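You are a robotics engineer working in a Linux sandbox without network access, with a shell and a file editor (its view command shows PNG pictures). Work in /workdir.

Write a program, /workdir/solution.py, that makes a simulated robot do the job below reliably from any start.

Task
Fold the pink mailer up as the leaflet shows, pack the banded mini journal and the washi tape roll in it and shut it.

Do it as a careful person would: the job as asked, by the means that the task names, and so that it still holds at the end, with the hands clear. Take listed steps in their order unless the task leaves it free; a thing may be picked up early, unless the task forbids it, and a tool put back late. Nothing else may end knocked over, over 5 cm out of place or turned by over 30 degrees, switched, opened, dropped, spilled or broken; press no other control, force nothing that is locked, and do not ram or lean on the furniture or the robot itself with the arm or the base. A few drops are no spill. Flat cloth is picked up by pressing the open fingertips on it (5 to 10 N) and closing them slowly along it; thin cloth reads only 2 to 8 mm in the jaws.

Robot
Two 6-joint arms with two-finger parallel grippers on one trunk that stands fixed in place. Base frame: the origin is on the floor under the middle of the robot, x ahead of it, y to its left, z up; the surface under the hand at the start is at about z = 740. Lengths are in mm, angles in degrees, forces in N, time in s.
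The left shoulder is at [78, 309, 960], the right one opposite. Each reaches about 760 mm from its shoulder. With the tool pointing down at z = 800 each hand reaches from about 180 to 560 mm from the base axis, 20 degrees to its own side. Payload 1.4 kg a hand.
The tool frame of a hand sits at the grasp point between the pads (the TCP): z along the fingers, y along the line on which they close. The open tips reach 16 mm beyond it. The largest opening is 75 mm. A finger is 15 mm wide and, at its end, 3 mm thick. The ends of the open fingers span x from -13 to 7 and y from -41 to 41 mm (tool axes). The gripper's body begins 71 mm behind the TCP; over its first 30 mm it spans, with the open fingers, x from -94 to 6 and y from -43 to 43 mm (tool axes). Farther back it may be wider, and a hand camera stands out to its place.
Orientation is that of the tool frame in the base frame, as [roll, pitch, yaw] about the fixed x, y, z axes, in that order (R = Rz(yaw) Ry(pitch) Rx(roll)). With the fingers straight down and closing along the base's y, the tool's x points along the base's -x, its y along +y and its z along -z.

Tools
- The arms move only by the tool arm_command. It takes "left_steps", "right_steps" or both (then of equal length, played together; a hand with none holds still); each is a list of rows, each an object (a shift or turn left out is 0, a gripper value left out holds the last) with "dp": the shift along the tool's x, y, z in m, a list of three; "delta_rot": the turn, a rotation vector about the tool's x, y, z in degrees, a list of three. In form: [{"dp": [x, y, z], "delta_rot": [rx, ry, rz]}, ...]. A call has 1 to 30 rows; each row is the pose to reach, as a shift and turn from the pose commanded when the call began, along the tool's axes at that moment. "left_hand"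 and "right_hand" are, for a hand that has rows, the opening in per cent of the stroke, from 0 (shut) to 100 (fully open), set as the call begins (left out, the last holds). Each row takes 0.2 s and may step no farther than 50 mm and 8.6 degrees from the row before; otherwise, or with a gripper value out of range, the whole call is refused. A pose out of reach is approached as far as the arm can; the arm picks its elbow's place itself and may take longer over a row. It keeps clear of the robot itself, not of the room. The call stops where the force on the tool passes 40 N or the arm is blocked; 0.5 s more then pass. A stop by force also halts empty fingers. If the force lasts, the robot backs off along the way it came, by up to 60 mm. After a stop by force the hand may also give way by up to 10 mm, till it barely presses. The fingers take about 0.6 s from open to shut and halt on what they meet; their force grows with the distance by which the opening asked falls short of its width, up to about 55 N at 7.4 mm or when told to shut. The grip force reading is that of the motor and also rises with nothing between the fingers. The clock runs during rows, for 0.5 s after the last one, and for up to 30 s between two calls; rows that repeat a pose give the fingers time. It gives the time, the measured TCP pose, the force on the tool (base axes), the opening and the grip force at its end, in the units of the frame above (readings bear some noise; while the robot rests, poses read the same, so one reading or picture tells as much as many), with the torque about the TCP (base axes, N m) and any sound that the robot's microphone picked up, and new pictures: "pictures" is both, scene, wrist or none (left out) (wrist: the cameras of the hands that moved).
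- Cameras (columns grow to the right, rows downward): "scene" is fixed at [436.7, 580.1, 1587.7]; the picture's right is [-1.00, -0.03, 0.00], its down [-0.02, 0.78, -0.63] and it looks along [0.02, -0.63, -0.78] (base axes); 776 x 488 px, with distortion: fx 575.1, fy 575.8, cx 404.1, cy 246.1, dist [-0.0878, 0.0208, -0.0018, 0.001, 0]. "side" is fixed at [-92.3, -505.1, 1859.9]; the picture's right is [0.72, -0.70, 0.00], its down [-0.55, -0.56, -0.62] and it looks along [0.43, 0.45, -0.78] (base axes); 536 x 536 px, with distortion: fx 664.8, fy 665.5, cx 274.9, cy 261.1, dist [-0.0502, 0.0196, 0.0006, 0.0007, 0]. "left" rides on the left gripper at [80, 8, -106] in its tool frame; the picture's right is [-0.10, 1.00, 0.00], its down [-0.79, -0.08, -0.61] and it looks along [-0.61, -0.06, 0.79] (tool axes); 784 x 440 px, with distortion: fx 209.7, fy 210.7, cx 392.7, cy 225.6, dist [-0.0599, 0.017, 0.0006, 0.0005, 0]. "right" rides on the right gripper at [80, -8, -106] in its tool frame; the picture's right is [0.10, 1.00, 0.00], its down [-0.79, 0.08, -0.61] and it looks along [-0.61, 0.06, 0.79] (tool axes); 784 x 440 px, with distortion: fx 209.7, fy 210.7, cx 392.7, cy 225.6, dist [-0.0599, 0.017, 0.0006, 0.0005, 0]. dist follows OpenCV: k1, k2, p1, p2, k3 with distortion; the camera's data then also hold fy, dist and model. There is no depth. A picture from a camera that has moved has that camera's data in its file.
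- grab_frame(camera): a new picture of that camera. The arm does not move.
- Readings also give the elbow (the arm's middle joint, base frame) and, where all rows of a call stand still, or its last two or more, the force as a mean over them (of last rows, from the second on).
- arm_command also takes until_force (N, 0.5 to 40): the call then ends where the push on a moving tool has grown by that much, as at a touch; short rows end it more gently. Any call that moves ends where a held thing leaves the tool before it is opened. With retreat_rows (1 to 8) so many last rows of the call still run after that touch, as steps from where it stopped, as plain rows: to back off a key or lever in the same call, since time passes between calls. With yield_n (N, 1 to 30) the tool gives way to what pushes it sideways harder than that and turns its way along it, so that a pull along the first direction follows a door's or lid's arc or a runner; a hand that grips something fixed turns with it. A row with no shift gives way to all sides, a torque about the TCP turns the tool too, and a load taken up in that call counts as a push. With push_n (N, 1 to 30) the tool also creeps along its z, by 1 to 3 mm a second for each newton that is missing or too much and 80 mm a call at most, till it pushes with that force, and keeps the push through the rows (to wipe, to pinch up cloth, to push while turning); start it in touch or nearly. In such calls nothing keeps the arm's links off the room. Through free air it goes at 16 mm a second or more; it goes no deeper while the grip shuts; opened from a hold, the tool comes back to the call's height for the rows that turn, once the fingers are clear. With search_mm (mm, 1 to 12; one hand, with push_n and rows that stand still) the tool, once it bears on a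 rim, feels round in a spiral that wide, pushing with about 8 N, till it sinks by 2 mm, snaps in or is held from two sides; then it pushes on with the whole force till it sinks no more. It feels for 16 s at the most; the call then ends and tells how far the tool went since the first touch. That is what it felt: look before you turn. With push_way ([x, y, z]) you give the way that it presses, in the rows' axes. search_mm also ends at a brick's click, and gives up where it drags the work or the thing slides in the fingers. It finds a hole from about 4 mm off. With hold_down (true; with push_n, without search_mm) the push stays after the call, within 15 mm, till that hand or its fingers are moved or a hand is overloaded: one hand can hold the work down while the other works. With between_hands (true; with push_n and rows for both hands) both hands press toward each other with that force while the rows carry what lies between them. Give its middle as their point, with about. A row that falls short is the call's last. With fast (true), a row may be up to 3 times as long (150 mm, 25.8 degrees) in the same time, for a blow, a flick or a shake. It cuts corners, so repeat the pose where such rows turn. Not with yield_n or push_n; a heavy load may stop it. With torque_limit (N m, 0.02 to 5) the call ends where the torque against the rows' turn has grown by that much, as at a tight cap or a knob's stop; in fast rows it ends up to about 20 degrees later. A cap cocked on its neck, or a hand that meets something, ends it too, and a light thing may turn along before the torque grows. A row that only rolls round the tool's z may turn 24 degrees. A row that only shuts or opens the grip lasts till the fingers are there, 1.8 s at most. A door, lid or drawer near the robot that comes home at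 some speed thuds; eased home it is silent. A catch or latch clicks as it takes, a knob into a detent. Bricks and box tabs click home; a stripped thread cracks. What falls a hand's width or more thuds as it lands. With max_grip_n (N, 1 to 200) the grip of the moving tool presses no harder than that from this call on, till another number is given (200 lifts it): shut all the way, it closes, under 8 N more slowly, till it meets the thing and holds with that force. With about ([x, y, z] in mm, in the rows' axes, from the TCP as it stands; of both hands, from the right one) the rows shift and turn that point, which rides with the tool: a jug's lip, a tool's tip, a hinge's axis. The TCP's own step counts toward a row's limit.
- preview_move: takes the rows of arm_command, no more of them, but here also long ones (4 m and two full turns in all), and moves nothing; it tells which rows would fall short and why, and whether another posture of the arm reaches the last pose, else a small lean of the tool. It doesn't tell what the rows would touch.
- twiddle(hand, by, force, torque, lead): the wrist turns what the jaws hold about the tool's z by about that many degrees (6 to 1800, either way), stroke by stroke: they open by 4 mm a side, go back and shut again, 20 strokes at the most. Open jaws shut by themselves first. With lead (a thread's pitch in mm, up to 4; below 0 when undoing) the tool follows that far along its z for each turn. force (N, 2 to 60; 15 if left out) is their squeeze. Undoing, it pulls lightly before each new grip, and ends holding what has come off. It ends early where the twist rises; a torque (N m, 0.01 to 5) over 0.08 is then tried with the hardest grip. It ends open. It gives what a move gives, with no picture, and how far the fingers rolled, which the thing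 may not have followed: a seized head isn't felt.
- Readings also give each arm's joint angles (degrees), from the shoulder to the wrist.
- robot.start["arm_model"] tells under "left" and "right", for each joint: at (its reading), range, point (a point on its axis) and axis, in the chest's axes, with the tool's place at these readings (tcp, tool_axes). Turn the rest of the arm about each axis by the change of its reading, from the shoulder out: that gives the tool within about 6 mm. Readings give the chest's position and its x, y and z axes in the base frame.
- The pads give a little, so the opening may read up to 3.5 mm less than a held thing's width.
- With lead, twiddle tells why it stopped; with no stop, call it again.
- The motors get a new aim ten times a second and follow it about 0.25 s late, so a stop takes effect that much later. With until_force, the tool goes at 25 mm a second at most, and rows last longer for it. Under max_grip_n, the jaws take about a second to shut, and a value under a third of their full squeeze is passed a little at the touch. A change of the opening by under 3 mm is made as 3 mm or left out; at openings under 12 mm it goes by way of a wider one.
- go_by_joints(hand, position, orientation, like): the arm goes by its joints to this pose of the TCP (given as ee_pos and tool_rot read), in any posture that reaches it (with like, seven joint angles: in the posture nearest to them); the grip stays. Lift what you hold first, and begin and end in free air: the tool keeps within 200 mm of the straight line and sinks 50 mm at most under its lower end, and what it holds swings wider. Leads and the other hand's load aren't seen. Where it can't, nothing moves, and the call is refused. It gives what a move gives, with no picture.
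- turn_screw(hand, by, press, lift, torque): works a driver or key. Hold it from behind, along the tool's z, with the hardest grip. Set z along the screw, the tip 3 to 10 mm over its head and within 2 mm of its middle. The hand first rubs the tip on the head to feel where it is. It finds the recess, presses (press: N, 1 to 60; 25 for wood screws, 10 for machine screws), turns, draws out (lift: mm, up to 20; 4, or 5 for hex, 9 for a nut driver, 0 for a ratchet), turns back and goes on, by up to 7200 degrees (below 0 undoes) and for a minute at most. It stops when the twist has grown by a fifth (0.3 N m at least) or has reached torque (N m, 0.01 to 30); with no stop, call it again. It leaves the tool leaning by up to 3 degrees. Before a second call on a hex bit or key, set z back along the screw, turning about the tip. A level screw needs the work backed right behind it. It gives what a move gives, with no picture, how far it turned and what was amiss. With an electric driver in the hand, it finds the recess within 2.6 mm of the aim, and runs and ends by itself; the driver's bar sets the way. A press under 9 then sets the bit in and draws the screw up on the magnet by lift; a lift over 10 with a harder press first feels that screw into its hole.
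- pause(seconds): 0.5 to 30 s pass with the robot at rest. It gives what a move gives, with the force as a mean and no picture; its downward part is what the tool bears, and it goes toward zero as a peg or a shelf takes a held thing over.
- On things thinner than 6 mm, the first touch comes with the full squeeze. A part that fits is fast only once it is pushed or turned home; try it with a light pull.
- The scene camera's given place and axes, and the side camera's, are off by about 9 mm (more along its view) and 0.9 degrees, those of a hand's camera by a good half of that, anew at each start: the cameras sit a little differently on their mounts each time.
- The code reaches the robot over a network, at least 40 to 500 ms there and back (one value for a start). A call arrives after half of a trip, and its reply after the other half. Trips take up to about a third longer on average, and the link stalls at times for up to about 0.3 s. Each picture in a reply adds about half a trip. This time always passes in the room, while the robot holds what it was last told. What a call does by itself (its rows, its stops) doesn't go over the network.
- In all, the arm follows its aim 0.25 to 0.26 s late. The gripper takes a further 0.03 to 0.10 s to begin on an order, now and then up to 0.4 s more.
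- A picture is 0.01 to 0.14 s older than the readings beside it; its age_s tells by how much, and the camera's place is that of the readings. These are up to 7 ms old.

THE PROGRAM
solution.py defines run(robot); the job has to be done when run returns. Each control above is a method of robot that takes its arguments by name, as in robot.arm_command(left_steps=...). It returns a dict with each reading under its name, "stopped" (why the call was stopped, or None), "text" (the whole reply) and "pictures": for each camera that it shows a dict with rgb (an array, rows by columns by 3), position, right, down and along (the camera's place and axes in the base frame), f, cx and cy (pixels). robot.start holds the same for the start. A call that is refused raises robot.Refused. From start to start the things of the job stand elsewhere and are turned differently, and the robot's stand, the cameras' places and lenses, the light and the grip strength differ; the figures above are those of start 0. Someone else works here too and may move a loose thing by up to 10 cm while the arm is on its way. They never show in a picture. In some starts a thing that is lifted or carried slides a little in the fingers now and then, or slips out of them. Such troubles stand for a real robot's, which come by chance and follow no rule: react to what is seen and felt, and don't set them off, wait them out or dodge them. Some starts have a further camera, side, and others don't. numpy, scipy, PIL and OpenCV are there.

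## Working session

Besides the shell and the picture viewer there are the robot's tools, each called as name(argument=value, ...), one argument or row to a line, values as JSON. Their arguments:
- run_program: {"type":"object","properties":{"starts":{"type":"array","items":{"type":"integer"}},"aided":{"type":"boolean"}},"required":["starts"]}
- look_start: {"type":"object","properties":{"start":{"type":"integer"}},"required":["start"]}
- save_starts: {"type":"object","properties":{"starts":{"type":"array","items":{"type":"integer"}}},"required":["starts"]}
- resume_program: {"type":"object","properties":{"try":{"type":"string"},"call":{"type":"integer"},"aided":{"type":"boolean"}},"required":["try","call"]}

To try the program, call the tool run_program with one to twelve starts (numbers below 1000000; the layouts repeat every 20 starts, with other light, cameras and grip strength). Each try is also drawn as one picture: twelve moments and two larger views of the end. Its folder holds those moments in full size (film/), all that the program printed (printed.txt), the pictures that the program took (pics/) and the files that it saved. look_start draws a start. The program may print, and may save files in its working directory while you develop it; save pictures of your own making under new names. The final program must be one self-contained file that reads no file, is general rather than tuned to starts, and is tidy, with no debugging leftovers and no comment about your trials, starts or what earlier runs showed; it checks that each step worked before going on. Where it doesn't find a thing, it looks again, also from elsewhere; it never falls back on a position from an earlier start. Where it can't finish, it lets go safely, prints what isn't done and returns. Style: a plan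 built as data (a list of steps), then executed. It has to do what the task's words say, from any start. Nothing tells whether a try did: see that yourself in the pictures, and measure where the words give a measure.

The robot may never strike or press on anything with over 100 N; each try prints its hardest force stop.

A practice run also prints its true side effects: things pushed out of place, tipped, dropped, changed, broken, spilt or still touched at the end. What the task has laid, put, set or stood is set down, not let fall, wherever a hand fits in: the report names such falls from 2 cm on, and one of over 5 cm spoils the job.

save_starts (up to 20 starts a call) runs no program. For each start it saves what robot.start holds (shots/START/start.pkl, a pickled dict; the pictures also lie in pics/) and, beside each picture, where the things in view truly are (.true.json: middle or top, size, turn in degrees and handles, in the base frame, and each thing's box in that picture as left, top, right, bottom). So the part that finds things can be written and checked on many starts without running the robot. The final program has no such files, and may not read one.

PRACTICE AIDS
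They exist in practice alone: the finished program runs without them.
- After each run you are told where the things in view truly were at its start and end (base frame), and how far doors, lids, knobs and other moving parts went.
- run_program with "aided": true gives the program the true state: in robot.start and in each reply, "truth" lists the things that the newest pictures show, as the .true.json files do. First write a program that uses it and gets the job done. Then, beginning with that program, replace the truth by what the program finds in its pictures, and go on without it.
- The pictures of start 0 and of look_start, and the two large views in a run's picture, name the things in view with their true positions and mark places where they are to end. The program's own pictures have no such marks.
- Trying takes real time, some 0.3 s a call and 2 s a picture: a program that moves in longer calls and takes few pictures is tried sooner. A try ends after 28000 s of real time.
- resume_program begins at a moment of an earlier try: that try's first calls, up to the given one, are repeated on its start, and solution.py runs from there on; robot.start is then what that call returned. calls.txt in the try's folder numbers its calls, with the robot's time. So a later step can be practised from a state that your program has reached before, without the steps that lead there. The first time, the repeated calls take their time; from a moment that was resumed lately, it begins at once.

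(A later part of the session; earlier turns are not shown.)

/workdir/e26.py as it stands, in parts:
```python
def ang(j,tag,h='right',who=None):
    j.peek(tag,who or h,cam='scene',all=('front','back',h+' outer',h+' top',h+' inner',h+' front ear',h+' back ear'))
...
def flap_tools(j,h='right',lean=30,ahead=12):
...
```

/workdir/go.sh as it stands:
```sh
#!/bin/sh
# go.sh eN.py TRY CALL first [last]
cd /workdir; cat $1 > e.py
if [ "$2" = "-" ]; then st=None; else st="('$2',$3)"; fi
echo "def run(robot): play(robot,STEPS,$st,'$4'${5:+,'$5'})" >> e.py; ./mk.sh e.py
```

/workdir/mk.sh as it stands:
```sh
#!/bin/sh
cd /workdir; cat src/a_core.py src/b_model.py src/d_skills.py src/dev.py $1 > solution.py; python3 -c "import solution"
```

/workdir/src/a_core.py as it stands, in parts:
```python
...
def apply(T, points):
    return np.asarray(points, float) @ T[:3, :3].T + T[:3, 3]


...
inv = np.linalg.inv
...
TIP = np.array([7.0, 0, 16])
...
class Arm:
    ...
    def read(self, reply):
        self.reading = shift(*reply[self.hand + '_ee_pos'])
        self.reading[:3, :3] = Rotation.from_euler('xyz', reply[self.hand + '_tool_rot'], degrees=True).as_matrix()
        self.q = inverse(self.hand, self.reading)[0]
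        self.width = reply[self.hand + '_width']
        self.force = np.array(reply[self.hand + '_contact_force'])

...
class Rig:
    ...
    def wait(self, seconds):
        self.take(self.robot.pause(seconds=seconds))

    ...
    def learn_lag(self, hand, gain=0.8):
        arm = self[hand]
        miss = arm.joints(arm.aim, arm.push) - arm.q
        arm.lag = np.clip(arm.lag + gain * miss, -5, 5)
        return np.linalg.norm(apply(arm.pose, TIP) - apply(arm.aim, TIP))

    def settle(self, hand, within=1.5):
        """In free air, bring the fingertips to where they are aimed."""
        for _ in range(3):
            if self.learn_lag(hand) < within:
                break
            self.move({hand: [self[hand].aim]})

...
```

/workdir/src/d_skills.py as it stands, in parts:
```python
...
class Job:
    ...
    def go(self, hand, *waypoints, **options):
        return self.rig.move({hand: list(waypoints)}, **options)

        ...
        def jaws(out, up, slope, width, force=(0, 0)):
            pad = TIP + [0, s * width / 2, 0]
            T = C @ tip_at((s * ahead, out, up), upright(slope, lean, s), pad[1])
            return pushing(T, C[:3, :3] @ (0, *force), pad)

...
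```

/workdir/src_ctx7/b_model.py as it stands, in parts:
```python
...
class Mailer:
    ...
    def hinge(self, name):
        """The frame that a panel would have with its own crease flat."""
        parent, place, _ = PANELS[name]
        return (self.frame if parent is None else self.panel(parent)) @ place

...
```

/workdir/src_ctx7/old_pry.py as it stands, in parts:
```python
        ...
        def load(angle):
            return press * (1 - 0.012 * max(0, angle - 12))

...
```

resume_program(
  try="083_start0",
  call=170,
  aided=true,
)

```text
start 0: the program ran to its end; ended at 462 s after 28 calls; force stops 0; side effects: mailer lid is still touched; mailer left dust is still touched; mailer right inner is still touched; picture: runs/087_start0/film.png
truly, at the start (base frame, mm): pink mailer middle [390.0, 70.0, 741.0], turned -108.0 degrees; banded mini journal middle [508.0, -229.0, 752.0], turned -5.0 degrees; pink mailer inside top [394.0, 69.0, 743.0], turned -108.0 degrees; washi tape roll middle [495.0, -323.0, 752.0], turned 171.0 degrees; order board middle [503.0, -269.0, 742.0], turned -9.0 degrees; pink mailer right inner wall middle [333.0, -102.0, 741.0], turned to -0.0 degrees (shut 90.0, open 0.0); pink mailer right wall top middle [343.0, -72.0, 741.0], turned to -0.0 degrees (shut 90.0, open 0.0); pink mailer right back ear middle [431.0, -57.0, 741.0], turned to 0.0 degrees (shut 90.0, open 0.0); pink mailer right outer wall middle [353.0, -42.0, 741.0], turned to -0.0 degrees (shut 90.0, open 0.0); pink mailer right lid wing middle [511.0, -73.0, 741.0], turned to 0.0 degrees (shut 90.0, open 0.0); pink mailer right front ear middle [281.0, -7.0, 741.0], turned to -0.0 degrees (shut 90.0, open 0.0); pink mailer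 left front ear middle [349.0, 197.0, 741.0], turned to -0.0 degrees (shut 90.0, open 0.0); pink mailer back wall middle [467.0, 45.0, 741.0], turned to -0.0 degrees (shut 90.0, open 0.0); pink mailer left inner wall middle [447.0, 242.0, 741.0], turned to -0.0 degrees (shut 90.0, open 0.0); pink mailer lid middle [542.0, 20.0, 741.0], turned to -0.0 degrees (shut 90.0, open 0.0); pink mailer left wall top middle [437.0, 212.0, 741.0], turned to -0.0 degrees (shut 90.0, open 0.0)
truly, at the end (base frame, mm): pink mailer middle [358.0, 200.0, 742.0], turned -89.0 degrees; banded mini journal middle [508.0, -229.0, 752.0], turned -5.0 degrees; pink mailer inside top [362.0, 200.0, 743.0], turned -89.0 degrees; washi tape roll middle [495.0, -323.0, 752.0], turned 171.0 degrees; pink mailer right inner wall middle [359.0, 129.0, 774.0], turned to 65.5 degrees (shut 90.0, open 0.0); pink mailer right outer wall middle [359.0, 111.0, 771.0], turned to 88.6 degrees (shut 90.0, open 0.0); pink mailer right wall top middle [359.0, 113.0, 800.0], turned to 90.1 degrees (shut 90.0, open 0.0); pink mailer right front ear middle [328.0, 114.0, 771.0], turned to 89.2 degrees (shut 90.0, open 0.0); pink mailer left lid wing middle [406.0, 298.0, 849.0], turned to 0.2 degrees (shut 90.0, open 0.0); pink mailer right back ear middle [390.0, 115.0, 771.0], turned to 89.3 degrees (shut 90.0, open 0.0); pink mailer lid middle [408.0, 200.0, 849.0], turned to 10.8 degrees (shut 90.0, open 0.0); pink mailer tuck flap middle [399.0, 200.0, 924.0], turned to -0.0 degrees (shut 90.0, open 0.0); pink mailer front wall middle [304.0, 199.0, 770.0], turned to 85.2 degrees (shut 90.0, open 0.0); pink mailer right lid wing middle [409.0, 102.0, 849.0], turned to 0.1 degrees (shut 90.0, open 0.0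); pink mailer back wall middle [411.0, 200.0, 771.0], turned to 85.9 degrees (shut 90.0, open 0.0); pink mailer left back ear middle [413.0, 308.0, 769.0], turned to -7.7 degrees (shut 90.0, open 0.0)
truly, parts that move: pink mailer right inner wall turns from 90 (shut) to 0 (open) degrees: -0 at the start, -0 to 69.6 on the way, 65.5 at the end; pink mailer right wall top turns from 90 (shut) to 0 (open) degrees: -0 at the start, -0 to 95.7 on the way, 90.1 at the end; pink mailer right back ear turns from 90 (shut) to 0 (open) degrees: 0 at the start, 0 to 90 on the way, 89.3 at the end; pink mailer right outer wall turns from 90 (shut) to 0 (open) degrees: -0 at the start, -0 to 90.4 on the way, 88.6 at the end; pink mailer right lid wing turns from 90 (shut) to 0 (open) degrees: 0 at the start, 0 to 0.1 on the way, 0.1 at the end; pink mailer right front ear turns from 90 (shut) to 0 (open) degrees: -0 at the start, -0 to 90 on the way, 89.2 at the end; pink mailer left front ear turns from 90 (shut) to 0 (open) degrees: -0 at the start, -0 to -0 on the way, -0 at the end; pink mailer back wall turns from 90 (shut) to 0 (open) degrees: -0 at the start, -0 to 86.1 on the way, 85.9 at the end
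172 pressed front=84 back=86 ro=49 rt=44 ri=6 rfe=81 rbe=83 moved [  1 -14  -1   0   0  -1] | err [ 0.7 -6.2 -1.3] F [0.2 1.3 6.9] w 2.3
173 look back=86 moved [  1 -14  -1   0   0  -1]
MARK 173 tilt
    [358 198 -89   0   0  -1] front=84 back=86 lid=10 lfe=-4 lbe=-8 li=44 rfe=81 rbe=83 ro=49 rt=44 ri=6
180 (70, 70, 14, 42, 20, 1) front=82 back=86 ro=74 rt=65 ri=8 rfe=86 rbe=87 | err [-1.2  2.1  6.3] F [-2.5  2.5 -3.8] w 57.1
182 (86, 70, 16, 41, 20, 1) front=82 back=86 ro=87 rt=70 ri=9 rfe=89 rbe=89 | err [-0.7  2.   3.7] F [2.8 0.1 0.9] w 57.1
184 82 20 w53 front=82 back=86 ro=90 rt=79 ri=12 rfe=90 rbe=90 | err [-0.4  2.5  8.8] F [-1.6  1.1  1.1] w 53.1
186 90 32 w46 front=83 back=86 ro=90 rt=88 ri=20 rfe=90 rbe=90 | err [-1.1  2.8 10.7] F [ 3.3 -1.6  4.2] w 46.4
188 92 48 w37 front=84 back=86 ro=90 rt=92 ri=41 rfe=90 rbe=90 | err [-1.1  4.4  8.2] F [ 2.1 -0.7  4.6] w 35.1
190 92 64 w27 front=84 back=86 ro=90 rt=93 ri=56 rfe=90 rbe=90 | err [-0.9  5.   6.5] F [ 0.8 -0.1  3.1] w 25.2
191 look rfe=90 rbe=90 ro=90 rt=94 ri=60
MARK 191 roll
    [358 199 -89   0   0  -1] front=85 back=86 lid=11 lfe=-4 lbe=-8 li=44 rfe=90 rbe=90 ro=90 rt=94 ri=60
193 20N front=85 back=86 ro=90 rt=96 ri=65 rfe=90 rbe=90 | err [-6.3  5.2  6.7] F [ 2.7 -0.1  4.1] w 20.9
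195 55N front=85 back=86 ro=89 rt=93 ri=70 rfe=89 rbe=89 | err [-5.8  5.6  7. ] F [ 2.2 -0.8  5.2] w 19.4
196 !! right hand out of reach, approached as far as the arm can: row 1 (row 1: the arm can't take that pose from this posture; short by 0.0 mm and 4.0 degre
197 open front=85 back=86 ro=89 rt=90 ri=66 rfe=89 rbe=89 | err [0. 0. 0.] F [-1.1  1.  -0.1] w 29.9
198 look rt=90 ri=66
MARK 198 click
    [358 200 -89   0   0  -1] front=85 back=86 lid=11 lfe=-4 lbe=-8 li=44 rfe=89 rbe=89 ro=89 rt=90 ri=66
```

```bash
cd /workdir; cat > e34.py <<'E'
exec(open('/workdir/e28.py').read())
def s_click(j):
    h='right'; jaws,pinch=flap_tools(j,h,30,17); C=j.box.hinge(h+' outer'); a=j.rig[h]
    def where(t):
        T=inv(C)@a.pose; ang(j,t+' A%s sl%.0f'%(apply(T,TIP+[0,a.width/2,0]),np.degrees(np.arctan2(-T[2,2],-T[1,2]))))
    j.go(h,jaws((-31,14),88,33,(0,-1)),width=33,speed=25,dwell=1); where('in')
    j.rig.learn_lag(h,0.5)
    j.go(h,jaws((-31,2),91,33,(0,-2)),speed=15,dwell=1); where('down')
    P=jaws((-9,4),92,10.5,(0,0))
    j.go(h,P,speed=15,width=0,max_grip_n=25,dwell=5); where('25N')
    j.go(h,P,speed=15,width=0,max_grip_n=200,dwell=6); where('55N')
    j.go(h,P,speed=15,width=0,max_grip_n=6,dwell=6); where('6N')
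    j.go(h,P,speed=15,width=0,max_grip_n=200,dwell=6); where('55N')
    j.go(h,P,width=30,dwell=3); where('open')
STEPS=[('click',s_click)]
E
./go.sh e34.py 087_start0 191 click
```

```text
(no output)
```

resume_program(
  try="087_start0",
  call=191,
  aided=true,
)

```text
start 0: the program ran to its end; ended at 471 s after 15 calls; force stops 0; side effects: mailer is still touched; mailer lid is still touched; mailer left dust is still touched; picture: runs/088_start0/film.png
truly, at the start (base frame, mm): pink mailer middle [390.0, 70.0, 741.0], turned -108.0 degrees; banded mini journal middle [508.0, -229.0, 752.0], turned -5.0 degrees; pink mailer inside top [394.0, 69.0, 743.0], turned -108.0 degrees; washi tape roll middle [495.0, -323.0, 752.0], turned 171.0 degrees; order board middle [503.0, -269.0, 742.0], turned -9.0 degrees; pink mailer right inner wall middle [333.0, -102.0, 741.0], turned to -0.0 degrees (shut 90.0, open 0.0); pink mailer right wall top middle [343.0, -72.0, 741.0], turned to -0.0 degrees (shut 90.0, open 0.0); pink mailer right back ear middle [431.0, -57.0, 741.0], turned to 0.0 degrees (shut 90.0, open 0.0); pink mailer right outer wall middle [353.0, -42.0, 741.0], turned to -0.0 degrees (shut 90.0, open 0.0); pink mailer right lid wing middle [511.0, -73.0, 741.0], turned to 0.0 degrees (shut 90.0, open 0.0); pink mailer right front ear middle [281.0, -7.0, 741.0], turned to -0.0 degrees (shut 90.0, open 0.0); pink mailer left front ear middle [349.0, 197.0, 741.0], turned to -0.0 degrees (shut 90.0, open 0.0); pink mailer back wall middle [467.0, 45.0, 741.0], turned to -0.0 degrees (shut 90.0, open 0.0); pink mailer left inner wall middle [447.0, 242.0, 741.0], turned to -0.0 degrees (shut 90.0, open 0.0);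 pink mailer lid middle [542.0, 20.0, 741.0], turned to -0.0 degrees (shut 90.0, open 0.0); pink mailer left wall top middle [437.0, 212.0, 741.0], turned to -0.0 degrees (shut 90.0, open 0.0)
truly, at the end (base frame, mm): pink mailer middle [358.0, 200.0, 741.0], turned -89.0 degrees; banded mini journal middle [508.0, -229.0, 752.0], turned -5.0 degrees; pink mailer inside top [362.0, 200.0, 743.0], turned -89.0 degrees; washi tape roll middle [495.0, -323.0, 752.0], turned 171.0 degrees; pink mailer right front ear middle [327.0, 114.0, 771.0], turned to 89.5 degrees (shut 90.0, open 0.0); pink mailer right outer wall middle [359.0, 111.0, 771.0], turned to 89.8 degrees (shut 90.0, open 0.0); pink mailer right inner wall middle [359.0, 118.0, 774.0], turned to 109.1 degrees (shut 90.0, open 0.0); pink mailer left lid wing middle [406.0, 299.0, 849.0], turned to 0.2 degrees (shut 90.0, open 0.0); pink mailer right wall top middle [359.0, 115.0, 801.0], turned to 69.5 degrees (shut 90.0, open 0.0); pink mailer right back ear middle [390.0, 115.0, 771.0], turned to 89.5 degrees (shut 90.0, open 0.0); pink mailer lid middle [408.0, 200.0, 849.0], turned to 11.0 degrees (shut 90.0, open 0.0); pink mailer tuck flap middle [399.0, 200.0, 924.0], turned to -0.0 degrees (shut 90.0, open 0.0); pink mailer front wall middle [304.0, 199.0, 770.0], turned to 85.1 degrees (shut 90.0, open 0.0); pink mailer right lid wing middle [409.0, 102.0, 849.0], turned to 0.1 degrees (shut 90.0, open 0.0); pink mailer left back ear middle [413.0, 308.0, 769.0], turned to -7.7 degrees (shut 90.0, open 0.0); pink mailer back wall middle [411.0, 201.0, 771.0], turned to 85.7 degrees (shut 90.0, open 0.0)
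truly, parts that move: pink mailer right inner wall turns from 90 (shut) to 0 (open) degrees: -0 at the start, -0 to 110.6 on the way, 109.1 at the end; pink mailer right wall top turns from 90 (shut) to 0 (open) degrees: -0 at the start, -0 to 95.7 on the way, 69.5 at the end; pink mailer right back ear turns from 90 (shut) to 0 (open) degrees: 0 at the start, 0 to 90 on the way, 89.5 at the end; pink mailer right outer wall turns from 90 (shut) to 0 (open) degrees: -0 at the start, -0 to 90.4 on the way, 89.8 at the end; pink mailer right lid wing turns from 90 (shut) to 0 (open) degrees: 0 at the start, 0 to 0.1 on the way, 0.1 at the end; pink mailer right front ear turns from 90 (shut) to 0 (open) degrees: -0 at the start, -0 to 90 on the way, 89.5 at the end; pink mailer left front ear turns from 90 (shut) to 0 (open) degrees: -0 at the start, -0 to -0 on the way, -0 at the end; pink mailer back wall turns from 90 (shut) to 0 (open) degrees: -0 at the start, -0 to 86.1 on the way, 85.7 at the end
193 in A[ 14.9 -30.7   9.2] sl88 front=85 back=86 ro=89 rt=95 ri=61 rfe=89 rbe=89 | err [ 0.2  2.  -4.9] F [ 1.4 -0.4  1.5] w 32.8
195 down A[ 18.1 -30.6   2.6] sl91 front=85 back=86 ro=89 rt=96 ri=62 rfe=89 rbe=89 | err [ 0.2 -1.   0.6] F [2.4 0.5 4.8] w 32.5
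197 25N A[17.8 -7.9  2.9] sl92 front=85 back=86 ro=90 rt=70 ri=111 rfe=90 rbe=90 | err [ 0.4 -0.8 -1.1] F [ 2.4 -0.5  3.5] w 9.0
199 55N A[17.2 -7.3  3. ] sl92 front=85 back=86 ro=90 rt=69 ri=111 rfe=90 rbe=90 | err [ 0.8 -0.2 -1. ] F [ 0.2 -0.2  2.6] w 8.7
201 6N A[17.2 -7.3  3. ] sl92 front=85 back=86 ro=90 rt=69 ri=111 rfe=90 rbe=90 | err [ 0.8 -0.2 -1. ] F [-0.4  0.1  2.6] w 8.7
203 55N A[17.2 -7.3  3. ] sl92 front=85 back=86 ro=90 rt=69 ri=111 rfe=90 rbe=90 | err [ 0.8 -0.2 -1. ] F [0.3 0.5 2. ] w 8.7
205 open A[ 17.5 -10.5   2.8] sl94 front=85 back=86 ro=90 rt=70 ri=109 rfe=90 rbe=90 | err [ 8.  -0.5 -0.3] F [ 2.5 -0.5  2.2] w 29.6
206 look rt=70 ri=109
MARK 206 click
    [358 200 -89   0   0  -1] front=85 back=86 lid=11 lfe=-4 lbe=-8 li=44 rfe=90 rbe=90 ro=90 rt=70 ri=109
```

```bash
cd /workdir; cat > e35.py <<'E'
exec(open('/workdir/e28.py').read())
def s_top(j):
    h='right'; jaws,pinch=flap_tools(j,h,30,17)
    j.go(h,jaws((-16,10),90,29),jaws((-18,75),90,29),speed=50); ang(j,'out')
    j.go(h,jaws((-4.5,70),90,0),width=0,speed=50,dwell=2); j.rig.settle(h,1); 
    j.go(h,jaws((-4.5,60),90,0),jaws((-4.5,59),90,0,(0,-5)),speed=14,dwell=2); ang(j,'5N')
    j.go(h,jaws((-4.5,59),90,0,(0,-12)),speed=14,dwell=2); ang(j,'12N')
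    j.go(h,jaws((-4.5,59),90,0,(0,-20)),speed=14,dwell=2); ang(j,'20N')
    j.go(h,jaws((-4.5,61),90,0),jaws((-4.5,90),90,0),speed=40); ang(j,'off')
    j.rig.wait(10); ang(j,'off')
STEPS=[('top',s_top)]
E
./go.sh e35.py 088_start0 206 top
```

```text
(no output)
```

resume_program(
  try="088_start0",
  call=206,
  aided=true,
)

```text
start 0: the program ran to its end; ended at 501 s after 17 calls; force stops 0; side effects: mailer lid is still touched; mailer left dust is still touched; mailer right inner is still touched; picture: runs/089_start0/film.png
truly, at the start (base frame, mm): pink mailer middle [390.0, 70.0, 741.0], turned -108.0 degrees; banded mini journal middle [508.0, -229.0, 752.0], turned -5.0 degrees; pink mailer inside top [394.0, 69.0, 743.0], turned -108.0 degrees; washi tape roll middle [495.0, -323.0, 752.0], turned 171.0 degrees; order board middle [503.0, -269.0, 742.0], turned -9.0 degrees; pink mailer right inner wall middle [333.0, -102.0, 741.0], turned to -0.0 degrees (shut 90.0, open 0.0); pink mailer right wall top middle [343.0, -72.0, 741.0], turned to -0.0 degrees (shut 90.0, open 0.0); pink mailer right back ear middle [431.0, -57.0, 741.0], turned to 0.0 degrees (shut 90.0, open 0.0); pink mailer right outer wall middle [353.0, -42.0, 741.0], turned to -0.0 degrees (shut 90.0, open 0.0); pink mailer right lid wing middle [511.0, -73.0, 741.0], turned to 0.0 degrees (shut 90.0, open 0.0); pink mailer right front ear middle [281.0, -7.0, 741.0], turned to -0.0 degrees (shut 90.0, open 0.0); pink mailer left front ear middle [349.0, 197.0, 741.0], turned to -0.0 degrees (shut 90.0, open 0.0); pink mailer back wall middle [467.0, 45.0, 741.0], turned to -0.0 degrees (shut 90.0, open 0.0); pink mailer left inner wall middle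 [447.0, 242.0, 741.0], turned to -0.0 degrees (shut 90.0, open 0.0); pink mailer lid middle [542.0, 20.0, 741.0], turned to -0.0 degrees (shut 90.0, open 0.0); pink mailer left wall top middle [437.0, 212.0, 741.0], turned to -0.0 degrees (shut 90.0, open 0.0)
truly, at the end (base frame, mm): pink mailer middle [357.0, 200.0, 741.0], turned -89.0 degrees; banded mini journal middle [508.0, -229.0, 752.0], turned -5.0 degrees; pink mailer inside top [361.0, 200.0, 743.0], turned -89.0 degrees; washi tape roll middle [495.0, -323.0, 752.0], turned 171.0 degrees; pink mailer left lid wing middle [406.0, 298.0, 849.0], turned to -0.0 degrees (shut 90.0, open 0.0); pink mailer right inner wall middle [358.0, 93.0, 794.0], turned to 61.4 degrees (shut 90.0, open 0.0); pink mailer right front ear middle [326.0, 110.0, 771.0], turned to 78.7 degrees (shut 90.0, open 0.0); pink mailer right wall top middle [359.0, 66.0, 781.0], turned to 60.7 degrees (shut 90.0, open 0.0); pink mailer right outer wall middle [358.0, 88.0, 760.0], turned to 38.4 degrees (shut 90.0, open 0.0); pink mailer lid middle [408.0, 200.0, 849.0], turned to 11.7 degrees (shut 90.0, open 0.0); pink mailer right back ear middle [390.0, 111.0, 771.0], turned to 80.4 degrees (shut 90.0, open 0.0); pink mailer tuck flap middle [399.0, 200.0, 924.0], turned to -0.0 degrees (shut 90.0, open 0.0); pink mailer right lid wing middle [409.0, 102.0, 849.0], turned to 0.1 degrees (shut 90.0, open 0.0); pink mailer left back ear middle [412.0, 308.0, 769.0], turned to -7.7 degrees (shut 90.0, open 0.0); pink mailer front wall middle [303.0, 199.0, 770.0], turned to 85.1 degrees (shut 90.0, open 0.0); pink mailer back wall middle [411.0, 200.0, 771.0], turned to 84.9 degrees (shut 90.0, open 0.0)
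truly, parts that move: pink mailer right inner wall turns from 90 (shut) to 0 (open) degrees: -0 at the start, -0 to 110.6 on the way, 61.4 at the end; pink mailer right wall top turns from 90 (shut) to 0 (open) degrees: -0 at the start, -0 to 95.7 on the way, 60.7 at the end; pink mailer right back ear turns from 90 (shut) to 0 (open) degrees: 0 at the start, 0 to 89.9 on the way, 80.4 at the end; pink mailer right outer wall turns from 90 (shut) to 0 (open) degrees: -0 at the start, -0 to 90.4 on the way, 38.4 at the end; pink mailer right lid wing turns from 90 (shut) to 0 (open) degrees: 0 at the start, 0 to 0.1 on the way, 0.1 at the end; pink mailer right front ear turns from 90 (shut) to 0 (open) degrees: -0 at the start, -0 to 89.9 on the way, 78.7 at the end; pink mailer left front ear turns from 90 (shut) to 0 (open) degrees: -0 at the start, -0 to -0 on the way, -0 at the end; pink mailer back wall turns from 90 (shut) to 0 (open) degrees: -0 at the start, -0 to 85.9 on the way, 84.9 at the end
208 out front=85 back=84 ro=72 rt=54 ri=63 rfe=86 rbe=86 | err [  6.7  -6.1 -14.8] F [ 1.6 -0.6 -1.1] w 29.9
214 5N front=85 back=84 ro=51 rt=55 ri=63 rfe=82 rbe=83 | err [-0.3 -0.3  3.4] F [-2.   1.2  5.5] w 0.0
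216 12N front=85 back=85 ro=51 rt=54 ri=65 rfe=82 rbe=83 | err [-1.2 -0.8  3.5] F [-1.  -0.7 10.5] w 0.0
217 !! right hand out of reach, approached as far as the arm can: row 2 (row 2: the arm would meet the robot's body; short by 5.0 mm and 1.0 degrees)
218 20N front=85 back=85 ro=52 rt=52 ri=67 rfe=82 rbe=84 | err [0. 0. 0.] F [ 3.  -3.6 13.7] w 0.0
220 off front=85 back=85 ro=40 rt=60 ri=61 rfe=79 rbe=80 | err [ 35.  -21.2 -39.1] F [ 6.9 -2.8  5.7] w 0.0
222 off front=85 back=85 ro=38 rt=61 ri=61 rfe=79 rbe=80 | err [ 36.7 -20.8 -39.6] F [ 2.6 -1.7  3.1] w 0.0
223 look rfe=79 rbe=80 ro=38 rt=61 ri=61
MARK 223 top
    [357 200 -89   0   0  -1] front=85 back=85 lid=12 lfe=-4 lbe=-8 li=44 rfe=79 rbe=80 ro=38 rt=61 ri=61
```

```bash
cd /workdir; cat > e34.py <<'E'
exec(open('/workdir/e28.py').read())
def s_click(j):
    h='right'; jaws,pinch=flap_tools(j,h,30,17); C=j.box.hinge(h+' outer'); a=j.rig[h]
    def where(t):
        T=inv(C)@a.pose; ang(j,t+' A%s sl%.0f'%(apply(T,TIP+[0,a.width/2,0]),np.degrees(np.arctan2(-T[2,2],-T[1,2]))))
    j.go(h,jaws((-31,14),88,33,(0,-1)),width=33,speed=25,dwell=1)
    j.rig.learn_lag(h,0.5)
    j.go(h,jaws((-31,8),91,33),speed=15,dwell=1); where('down')
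    P=jaws((-8,9),91,9,(0,0))
    j.go(h,P,speed=15,width=0,max_grip_n=25,dwell=5); where('25N')
    j.go(h,P,speed=15,width=0,max_grip_n=8,dwell=4); where('8N')
    j.go(h,jaws((-8,5),91,9,(0,-8)),speed=10,dwell=3); where('8 down')
    j.go(h,jaws((-8,3),91,9,(0,-14)),speed=10,dwell=3); where('14 down')
    j.go(h,jaws((-8,3),91,9,(0,-14)),width=0,max_grip_n=3,dwell=5); where('3N')
    j.go(h,jaws((-8,4),91,9),width=0,dwell=1); 
    j.go(h,jaws((-18,6),91,30),width=30,dwell=3); where('open')
STEPS=[('click',s_click)]
E
./go.sh e34.py 087_start0 191 click
```

```text
(no output)
```

resume_program(
  try="087_start0",
  call=191,
  aided=true,
)

```text
start 0: the program ran to its end; ended at 474 s after 17 calls; force stops 0; side effects: mailer is still touched; mailer lid is still touched; mailer left dust is still touched; mailer right inner is still touched; picture: runs/090_start0/film.png
truly, at the start (base frame, mm): pink mailer middle [390.0, 70.0, 741.0], turned -108.0 degrees; banded mini journal middle [508.0, -229.0, 752.0], turned -5.0 degrees; pink mailer inside top [394.0, 69.0, 743.0], turned -108.0 degrees; washi tape roll middle [495.0, -323.0, 752.0], turned 171.0 degrees; order board middle [503.0, -269.0, 742.0], turned -9.0 degrees; pink mailer right inner wall middle [333.0, -102.0, 741.0], turned to -0.0 degrees (shut 90.0, open 0.0); pink mailer right wall top middle [343.0, -72.0, 741.0], turned to -0.0 degrees (shut 90.0, open 0.0); pink mailer right back ear middle [431.0, -57.0, 741.0], turned to 0.0 degrees (shut 90.0, open 0.0); pink mailer right outer wall middle [353.0, -42.0, 741.0], turned to -0.0 degrees (shut 90.0, open 0.0); pink mailer right lid wing middle [511.0, -73.0, 741.0], turned to 0.0 degrees (shut 90.0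, open 0.0); pink mailer right front ear middle [281.0, -7.0, 741.0], turned to -0.0 degrees (shut 90.0, open 0.0); pink mailer left front ear middle [349.0, 197.0, 741.0], turned to -0.0 degrees (shut 90.0, open 0.0); pink mailer back wall middle [467.0, 45.0, 741.0], turned to -0.0 degrees (shut 90.0, open 0.0); pink mailer left inner wall middle [447.0, 242.0, 741.0], turned to -0.0 degrees (shut 90.0, open 0.0); pink mailer lid middle [542.0, 20.0, 741.0], turned to -0.0 degrees (shut 90.0, open 0.0); pink mailer left wall top middle [437.0, 212.0, 741.0], turned to -0.0 degrees (shut 90.0, open 0.0)
truly, at the end (base frame, mm): pink mailer middle [357.0, 200.0, 741.0], turned -89.0 degrees; banded mini journal middle [508.0, -229.0, 752.0], turned -5.0 degrees; pink mailer inside top [361.0, 200.0, 743.0], turned -89.0 degrees; washi tape roll middle [495.0, -323.0, 752.0], turned 171.0 degrees; pink mailer right front ear middle [327.0, 114.0, 771.0], turned to 89.3 degrees (shut 90.0, open 0.0); pink mailer right outer wall middle [358.0, 111.0, 771.0], turned to 89.1 degrees (shut 90.0, open 0.0); pink mailer right inner wall middle [358.0, 122.0, 774.0], turned to 99.1 degrees (shut 90.0, open 0.0); pink mailer left lid wing middle [406.0, 298.0, 849.0], turned to 0.3 degrees (shut 90.0, open 0.0); pink mailer right wall top middle [358.0, 114.0, 801.0], turned to 71.1 degrees (shut 90.0, open 0.0); pink mailer right back ear middle [390.0, 115.0, 771.0], turned to 89.3 degrees (shut 90.0, open 0.0); pink mailer lid middle [408.0, 200.0, 849.0], turned to 11.2 degrees (shut 90.0, open 0.0); pink mailer tuck flap middle [399.0, 200.0, 924.0], turned to -0.0 degrees (shut 90.0, open 0.0); pink mailer front wall middle [303.0, 199.0, 770.0], turned to 84.9 degrees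 (shut 90.0, open 0.0); pink mailer back wall middle [411.0, 200.0, 771.0], turned to 85.5 degrees (shut 90.0, open 0.0); pink mailer right lid wing middle [409.0, 102.0, 849.0], turned to 0.1 degrees (shut 90.0, open 0.0); pink mailer left back ear middle [413.0, 307.0, 769.0], turned to -7.7 degrees (shut 90.0, open 0.0)
truly, parts that move: pink mailer right inner wall turns from 90 (shut) to 0 (open) degrees: -0 at the start, -0 to 111.6 on the way, 99.1 at the end; pink mailer right wall top turns from 90 (shut) to 0 (open) degrees: -0 at the start, -0 to 95.4 on the way, 71.1 at the end; pink mailer right back ear turns from 90 (shut) to 0 (open) degrees: 0 at the start, 0 to 89.9 on the way, 89.3 at the end; pink mailer right outer wall turns from 90 (shut) to 0 (open) degrees: -0 at the start, -0 to 90.4 on the way, 89.1 at the end; pink mailer right lid wing turns from 90 (shut) to 0 (open) degrees: 0 at the start, 0 to 0.1 on the way, 0.1 at the end; pink mailer right front ear turns from 90 (shut) to 0 (open) degrees: -0 at the start, -0 to 89.9 on the way, 89.3 at the end; pink mailer left front ear turns from 90 (shut) to 0 (open) degrees: -0 at the start, -0 to -0 on the way, -0 at the end; pink mailer back wall turns from 90 (shut) to 0 (open) degrees: -0 at the start, -0 to 85.9 on the way, 85.5 at the end
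194 down A[ 16.2 -30.9   6.2] sl91 front=85 back=86 ro=89 rt=95 ri=61 rfe=89 rbe=89 | err [ 0.   0.7 -1.9] F [1.8 1.  1.6] w 32.8
196 25N A[15.9 -7.3  5. ] sl91 front=85 back=86 ro=90 rt=68 ri=112 rfe=90 rbe=90 | err [ 0.5  1.1 -4. ] F [-0.9  1.8  1. ] w 8.7
198 8N A[16.1 -7.3  4.9] sl91 front=85 back=86 ro=90 rt=68 ri=112 rfe=90 rbe=90 | err [ 0.5  0.9 -4.1] F [0.2 0.4 1.1] w 8.7
200 8 down A[17.2 -8.9  5. ] sl91 front=85 back=86 ro=90 rt=69 ri=112 rfe=90 rbe=90 | err [-1.  -0.2 -0.1] F [-1.6  1.3  9.7] w 8.7
202 14 down A[17.  -8.9  4.9] sl91 front=85 back=86 ro=90 rt=69 ri=111 rfe=90 rbe=90 | err [-1.  -0.   1.9] F [ 1.3 -0.4 16.8] w 8.7
204 3N A[17.  -8.9  4.9] sl91 front=85 back=86 ro=90 rt=69 ri=111 rfe=90 rbe=90 | err [-1.  -0.   1.9] F [ 0.2 -1.1 16.1] w 8.7
207 open A[ 16.8 -17.8   2.8] sl91 front=85 back=86 ro=89 rt=71 ri=99 rfe=89 rbe=89 | err [-0.   0.1 -3.1] F [ 0.8  0.4 -0.1] w 29.6
208 look rt=71 ri=99
MARK 208 click
    [357 200 -89   0   0  -1] front=85 back=86 lid=11 lfe=-4 lbe=-8 li=44 rfe=89 rbe=89 ro=89 rt=71 ri=99
```

```bash
cd /workdir; cat src/c_vision.py; cat c5.py; cat vlib.py; ls runs/070_start0 | head; ls runs/070_start0/pics | wc -l
```

```text
# ---------------------------------------------------------------- seeing the mailer

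NAMES = list(PANELS)
FACE = 1.5
GRID = np.array([100, 60])


def panel_masks():
    masks = np.zeros((len(NAMES), 170, 201), np.uint8)
    for mask, name in zip(masks, NAMES):
        cv2.fillPoly(mask, [np.round((CORNERS[name][:, :2] + GRID) * 16).astype(np.int32)], 1, shift=4)
    return masks > 0


def rim_samples(step=5.0):
    """Points along each panel's outline: panel, place, outward direction, and the crease that lies there or -1."""
    flat, rows = Mailer(np.eye(4)).panels(), []
    for k, name in enumerate(NAMES):
        outline = CORNERS[name][:, :2]
        sense = np.sign(cv2.contourArea(outline.astype(np.float32), True))
        kin = [(other, other) for other in CREASES if PANELS[other][0] == name] + [(PANELS[name][0], name)] * (k > 0)
        for a, b in zip(outline, np.roll(outline, -1, 0)):
            length = np.linalg.norm(b - a)
            out = sense * np.array([b[1] - a[1], a[0] - b[0], 0]) / length
            for share in (np.arange(int(length / step) - 1) + 1) / max(1, int(length / step)):
                point, fold = np.r_[a + (b - a) * share, 0], -1
                for other, owner in kin:
                    beyond = apply(inv(flat[other]) @ flat[name], point + 0.5 * out)[:2]
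                    if cv2.pointPolygonTest(CORNERS[other][:, :2].astype(np.float32), tuple(map(float, beyond)), False) > 0:
                        fold = NAMES.index(owner)
                rows.append((k, point, out, fold))
    return [np.array(column) for column in zip(*rows)]


def lineage():
    """[panel, crease] is True where the panel turns with that crease."""
    table = np.eye(len(NAMES), dtype=bool)
    for k, name in enumerate(NAMES[1:], 1):
        table[k] |= table[NAMES.index(PANELS[name][0])]
    return table[:, 1:]


MASKS, CARRIED = panel_masks(), lineage()
RIM_PANEL, RIM_POINT, RIM_OUT, RIM_FOLD = rim_samples()


def unit(v):
    return v / np.linalg.norm(v, axis=-1, keepdims=True)


def given_pose(picture):
    T = shift(*picture['position'])
    T[:3, :3] = Rotation.from_matrix(np.array([picture[axis] for axis in ('right', 'down', 'along')]).T).as_matrix()
    return T


class View:
    """A picture, where it was taken from and how surely (a covariance), and the balls of the robot that hide things."""

    def __init__(self, picture, pose, doubt, balls):
        self.picture, self.pose, self.doubt, self.balls = picture, pose, doubt, balls
        logs = cv2.GaussianBlur(np.log(picture['rgb'].astype(np.float32) + 8), (0, 0), 0.7)
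        self.tones = np.dstack([logs @ np.float32([0.6, -1, 0.4]), logs.mean(2)])
        self.size = np.array(logs.shape[1::-1])

    def project(self, points):
        local = (points - self.pose[:3, 3]) @ self.pose[:3, :3]
        x, y = np.moveaxis(local[..., :2] / np.maximum(local[..., 2:], 1), -1, 0)
        (k1, k2, p1, p2, k3), r, p = self.picture['dist'], np.minimum(x * x + y * y, 7), self.picture
        grow = 1 + r * (k1 + r * (k2 + r * k3))
        return np.stack([p['f'] * (x * grow + 2 * p1 * x * y + p2 * (r + 2 * x * x)) + p['cx'],
                         p['fy'] * (y * grow + p1 * (r + 2 * y * y) + 2 * p2 * x * y) + p['cy']], -1)

    def sample(self, pixels):
        flat = pixels.reshape(len(pixels), -1, 2).astype(np.float32)
        return cv2.remap(self.tones, flat, None, cv2.INTER_LINEAR, borderMode=cv2.BORDER_REPLICATE).reshape(pixels.shape)

    def shows(self, points):
        """Which points lie in the picture and are not behind the robot."""
        pixels, rays, middles = self.project(points), points - self.pose[:3, 3], self.balls[:, :3] - self.pose[:3, 3]
        along = unit(rays) @ middles.T
        near = np.sum(middles ** 2, 1) - along ** 2 < self.balls[:, 3] ** 2
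        blocked = near & (along > 0) & (along < np.linalg.norm(rays, axis=1)[:, None] + 15)
        return (pixels > 5).all(1) & (pixels < self.size - 6).all(1) & (rays @ self.pose[:3, 2] > 25) & ~blocked.any(1)

    def cast(self, frames, points):
        """How far before each point [panel, point] the line of sight meets a panel; -inf where it doesn't."""
        origin = np.einsum('kji,kj->ki', frames[:, :3, :3], self.pose[:3, 3] - frames[:, :3, 3])[:, None]
        rays = points - self.pose[:3, 3]
        local = rays @ frames[:, :3, :3]
        share = (FACE * np.sign(origin[..., 2]) - origin[..., 2]) / (local[..., 2] + 1e-9)
        cell = np.clip(origin[..., :2] + local[..., :2] * share[..., None] + GRID + 0.5, 0, [200, 169]).astype(int)
        met = MASKS[np.arange(len(frames))[:, None], cell[..., 1], cell[..., 0]] & (share > 0)
        return np.where(met, (1 - share) * np.linalg.norm(rays, axis=1), -np.inf)

    def edges(self, box):
        """The edges that the mailer should show: rim samples, their places, pixels and normals, and which are its outline."""
        frames = frames_of(box)
        R, origin = frames[RIM_PANEL, :3, :3], frames[RIM_PANEL, :3, 3]
        side = np.sign(np.sum((self.pose[:3, 3] - origin) * R[..., 2], 1))
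        bend = np.array([0] + [box.angles[name] for name in CREASES] + [0])[RIM_FOLD] * side
        local = RIM_POINT - RIM_OUT * FACE * np.tan(np.radians(np.clip(bend, 0, 130) / 2))[:, None]
        points = origin + np.einsum('nij,nj->ni', R, local) + R[..., 2] * (FACE * side)[:, None]
        sight = points - self.pose[:3, 3]
        facing = -side * np.sum(unit(sight) * R[..., 2], 1)
        index = np.flatnonzero((facing > 0.15) & ((RIM_FOLD < 0) | (np.abs(bend) > 25)))
        index = index[self.shows(points[index])]
        points, sight, R = points[index], sight[index], R[index]
        out = np.einsum('nij,nj->ni', R, RIM_OUT[index])
        along = np.cross(out, R[..., 2])
        across = unit(np.cross(along, sight))
        across *= np.sign(np.sum(across * out, 1))[:, None] * np.linalg.norm(sight, axis=1)[:, None] / self.picture['f']
        inside, outside = (self.cast(frames, points + across * k) for k in (-2, 3))
        own = RIM_PANEL[index], np.arange(len(index))
        hidden = inside.max(0) > inside[own] + 0.5
        outside[own] = -np.inf
        behind = outside.argmax(0)
        backed = np.isfinite(outside.max(0))
        level = np.abs(np.sum(frames[behind, :3, 2] * R[..., 2], 1)) > 0.93
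        covered = (outside.max(0) > 4) & (RIM_FOLD[index] < 0)
        keep = ~hidden & ~covered & ~(backed & level & (outside.max(0) > -12))
        pixels = self.project(points)
        normals = unit(self.project(points + along) - pixels) @ [[0, 1], [-1, 0]]
        normals *= np.sign(np.sum(normals * (self.project(points + across) - pixels), 1))[:, None]
        return index[keep], points[keep], pixels[keep], normals[keep], ~backed[keep]

    def match(self, pixels, normals, outline, reach):
        """Search across each edge for the picture's own: how far out it lies, and how clear it is."""
        if not len(pixels):
            return np.zeros(0), np.zeros(0)
        steps = np.arange(-reach - 2.5, reach + 2.6, 0.5)
        line = pixels[:, None] + steps[:, None] * normals[:, None]
        aside = (normals @ [[0, 1.5], [-1.5, 0]])[:, None]
        tones = sum(self.sample(line + k * aside) for k in (-1, 0, 1)) / 3
        fall, offsets = tones[:, 2:-8] - tones[:, 8:-2], steps[5:-5]
        pink = np.clip((tones[:, :-10, 0] - self.plain) / 0.12, 0, 1)
        clear = np.where(outline[:, None], fall[..., 0] / 0.2, np.abs(fall[..., 1]) / 0.3 + fall[..., 0] / 0.3) * pink
        rows, best = np.arange(len(pixels)), np.argmax(np.tanh(clear) * (1 - 0.5 * (offsets / reach) ** 2), 1)
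        for _ in range(3):
            best = np.clip(best + np.argmax([clear[rows, np.clip(best + k, 0, len(offsets) - 1)] for k in (-1, 0, 1)], 0) - 1, 1, len(offsets) - 2)
        a, b, c = (clear[rows, best + k] for k in (-1, 0, 1))
        peak = offsets[best] + np.clip(0.25 * (a - c) / np.minimum(a - 2 * b + c, -1e-6), -0.5, 0.5)
        return peak, np.clip((b - 0.25) / 0.4, 0, 1)

    @property
    def plain(self):
        """The pinkness of what is not pink."""
        return np.median(self.tones[::8, ::8, 0][self.tones[::8, ::8, 1] > 4.3]) + 0.06


def frames_of(box):
    frames = box.panels()
    return np.array([frames[name] for name in NAMES])


def fit(box, views, doubt, reaches=(16, 8, 4, 3)):
    """Move the mailer, its creases and the cameras onto the edges in the pictures.
    doubt is how far the mailer's six freedoms and its creases may be off. Gives the mailer and the covariance."""
    count = len(doubt)
    prior = inv(block_diag(np.diag(np.square(doubt)), *[view.doubt for view in views]))
    x, given, starts = np.zeros(len(prior)), box, [view.pose for view in views]
    for reach in reaches:
        seen = []
        for view in views:
            index, points, pixels, normals, outline = view.edges(box)
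            offsets, clear = view.match(pixels, normals, outline, reach)
            frames = frames_of(box)[RIM_PANEL[index]]
            local = np.einsum('nji,nj->ni', frames[:, :3, :3], points - frames[:, :3, 3])
            seen.append((RIM_PANEL[index], local, pixels + offsets[:, None] * normals, normals, clear * np.where(outline, 1, 0.35)))
        for scale in np.array([0.6, 0.35, 0.2]) * reach + 0.3:
            frames, A, b = frames_of(box), prior.copy(), -prior @ x
            for k, (view, (panel, local, found, normals, weight)) in enumerate(zip(views, seen)):
                points = np.einsum('nij,nj->ni', frames[panel, :3, :3], local) + frames[panel, :3, 3]
                pixels = view.project(points)
                miss = np.sum((found - pixels) * normals, 1)
                pull = np.sum((view.project(points + 0.1 * np.eye(3)[:, None]) - pixels) * normals, 2).T * 10
                J = np.zeros((len(miss), len(x)))
                J[:, :6] = np.c_[pull, np.radians(np.cross(points - box.frame[:3, 3], pull))]
                levers = np.cross(points[:, None] - frames[1:, :3, 3], pull[:, None])
                J[:, 6:count] = np.radians(np.sum(levers * frames[1:, :3, 0], 2)) * CARRIED[panel]
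                J[:, count + 6 * k:][:, :6] = -np.c_[pull, np.radians(np.cross(points - view.pose[:3, 3], pull))]
                weight = weight / (1 + (miss / scale) ** 2) ** 2 / max(2.0, reach / 2) ** 2
                A += J.T @ (J * weight[:, None])
                b += J.T @ (weight * miss)
            x = x + np.linalg.solve(A, b)
            box = Mailer(nudged(given.frame, x[:6]), {name: given.angles[name] + d for name, d in zip(CREASES, x[6:])})
            for view, start, step in zip(views, starts, x[count:].reshape(-1, 6)):
                view.pose = nudged(start, step)
    return box, inv(A)
from vlib import *
DOUBT=np.r_[12,6,6,.7,1,.7, 1,1,1,3,1.5,2.5, 4,4,6,.5,.5,.5]
class A(Arm):
    def __init__(s,h): s.hand=h
def cal(h,d):
    arm=A(h); eye=inv(d[0]['reading'])@d[0]['given']; W=[np.linalg.cholesky(inv(x['cov']+np.diag([.4]*3+[.1]*3)**2)).T for x in d]
    def res(v):
        arm.calibrate(v*DOUBT); return np.r_[np.concatenate([w@gap(arm.place(x['q'])@arm.mount@eye,x['true']) for x,w in zip(d,W)]),v]
    f=least_squares(res,np.zeros(18),loss='soft_l1',f_scale=2); arm.calibrate(f.x*DOUBT); return arm,eye
rng=np.random.default_rng(0)
for s in (0,13):
    D,_=pickle.load(open('cal%d.pkl'%s,'rb')); E={}
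    for h in HANDS:
        d=[x for x in D if x['hand']==h and x['good']/x['n']>0.85]; arm,eye=cal(h,d); E[h]=arm.errors
        r=np.array([apply(x['true']@inv(arm.mount@eye),TIP)-apply(arm.place(x['q']),TIP) for x in d])
        print(s,h,arm.errors,'rms',r.std(0),'read-true tip rms',np.sqrt(np.mean([(apply(arm.place(x['q']),TIP)-apply(x['reading'],TIP))**2 for x in d],0)))
        for n in (6,10,16):
            e=[]
            for k in range(5):
                b,_=cal(h,[d[i] for i in rng.choice(len(d),n,replace=False)]); e+=[np.r_[apply(b.place(x['q']),TIP)-apply(arm.place(x['q']),TIP),apply(b.mount,TIP)-apply(arm.mount,TIP)] for x in d]
            print('   n',n,np.sqrt(np.mean(np.square(e),0)))
    pickle.dump(E,open('err%d.pkl'%s,'wb'))
import pickle,json,glob,time,sys
for _f in ('a_core','b_model','c_vision'): exec(open('/workdir/src/%s.py'%_f).read())
np.set_printoptions(precision=2, suppress=True, linewidth=200)
def draw(view,box,scale=2,reach=4):
    im=cv2.resize(view.picture['rgb'][...,::-1].copy(),None,fx=scale,fy=scale,interpolation=cv2.INTER_CUBIC)
    i,P,uv,n,o=view.edges(box); off,cl=view.match(uv,n,o,reach)
    for p,a,b,c in zip(uv,o,off,cl):
        good=c>0.3 and abs(b)<1.5
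        cv2.circle(im,tuple(np.round((p+.5)*scale-.5).astype(int).tolist()),2 if scale>1 else 1,((0,200,0) if a else (255,160,0)) if good else ((0,0,255) if a else (0,220,255)),-1)
    return im,uv
def crop(im,uv,scale=2,m=25):
    lo=np.maximum(uv.min(0)-m,0)*scale; hi=(uv.max(0)+m)*scale; return im[int(lo[1]):int(hi[1]),int(lo[0]):int(hi[0])]
def sheet(ims,path,W=1560):
    rows=[[]]
    for im in ims:
        if sum(i.shape[1] for i in rows[-1])+im.shape[1]>W and rows[-1]: rows.append([])
        rows[-1].append(im)
    out=[]
    for r in rows:
        H=max(i.shape[0] for i in r); x=np.hstack([np.pad(i,((0,H-i.shape[0]),(0,4),(0,0))) for i in r])[:,:W]; out.append(np.pad(x,((0,4),(0,W-x.shape[1]),(0,0))))
    cv2.imwrite(path,np.vstack(out))
def own_balls(T,w,m=7):
    b=hand_shape(w); b=b[b[:,0]<10]; b[:,:3]=apply(T,b[:,:3]); b[:,3]+=m; return b
cal.pkl
calls.txt
film
film.png
pics
printed.txt
solution.py
200
```

```bash
cd /workdir; cat > v1.py <<'E'
from vlib import *
D,box=pickle.load(open('cal0.pkl','rb')); print(D[0].keys(), type(box), len(D))
R=pickle.load(open('runs/070_start0/cal.pkl','rb')); print(type(R), len(R), type(R[0]), R[0].keys() if isinstance(R[0],dict) else [type(x) for x in R[0]])
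E
python3 v1.py; sed -n 1,25p c1.py
```

```text
dict_keys(['hand', 'q', 'reading', 'command', 'width', 'force', 'torque', 'way', 'joints', 'given', 'true', 'cov', 'n', 'good']) <class 'list'> 96
<class 'tuple'> 2 <class 'dict'> dict_keys(['name', 'centre', 'size', 'yaw', 'tilt', 'foot_top_z'])
from vlib import *
for s in (0,13):
    t,D=pickle.load(open('runs/070_start%d/cal.pkl'%s,'rb')); box=Mailer(on_table(*t['centre'][:2],t['yaw'])@shift(z=0.45)); out=[]; ims=[]; t0=time.time(); res=[]
    for k,d in enumerate(D):
        C=given_pose(d['pic']); v=View(d['pic'],C,np.diag([10.]*3+[3.]*3)**2,own_balls(d['reading'],d['width'],12))
        _,cov=fit(box,[v],np.full(22,1e-3),(30,20,10,5,3,3))
        i,P,uv,n,o=v.edges(box); off,cl=v.match(uv,n,o,3); ok=cl>0.3
        mm=np.linalg.norm(P-v.pose[:3,3],axis=1)/v.picture['f']*((P-v.pose[:3,3])@v.pose[:3,2]/np.linalg.norm(P-v.pose[:3,3],axis=1))
        res+=list(zip(i[ok],(off*mm)[ok]))
        e={a:b for a,b in d.items() if a!='pic'}; e.update(given=C,true=v.pose,cov=cov[-6:,-6:],n=len(i),good=int((ok&(abs(off)<1)).sum())); out.append(e)
        if k in (3,60) and s==0: ims.append(crop(*draw(v,box)))
    print(s,(time.time()-t0)/len(D),'good share',np.sort([e['good']/e['n'] for e in out])[[0,1,2,5,10,48]],'sd',np.median([np.sqrt(np.diag(e['cov'])) for e in out],0))
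    pickle.dump((out,res),open('cal%d.pkl'%s,'wb'))
    if ims: sheet(ims,'v/a.png')
```

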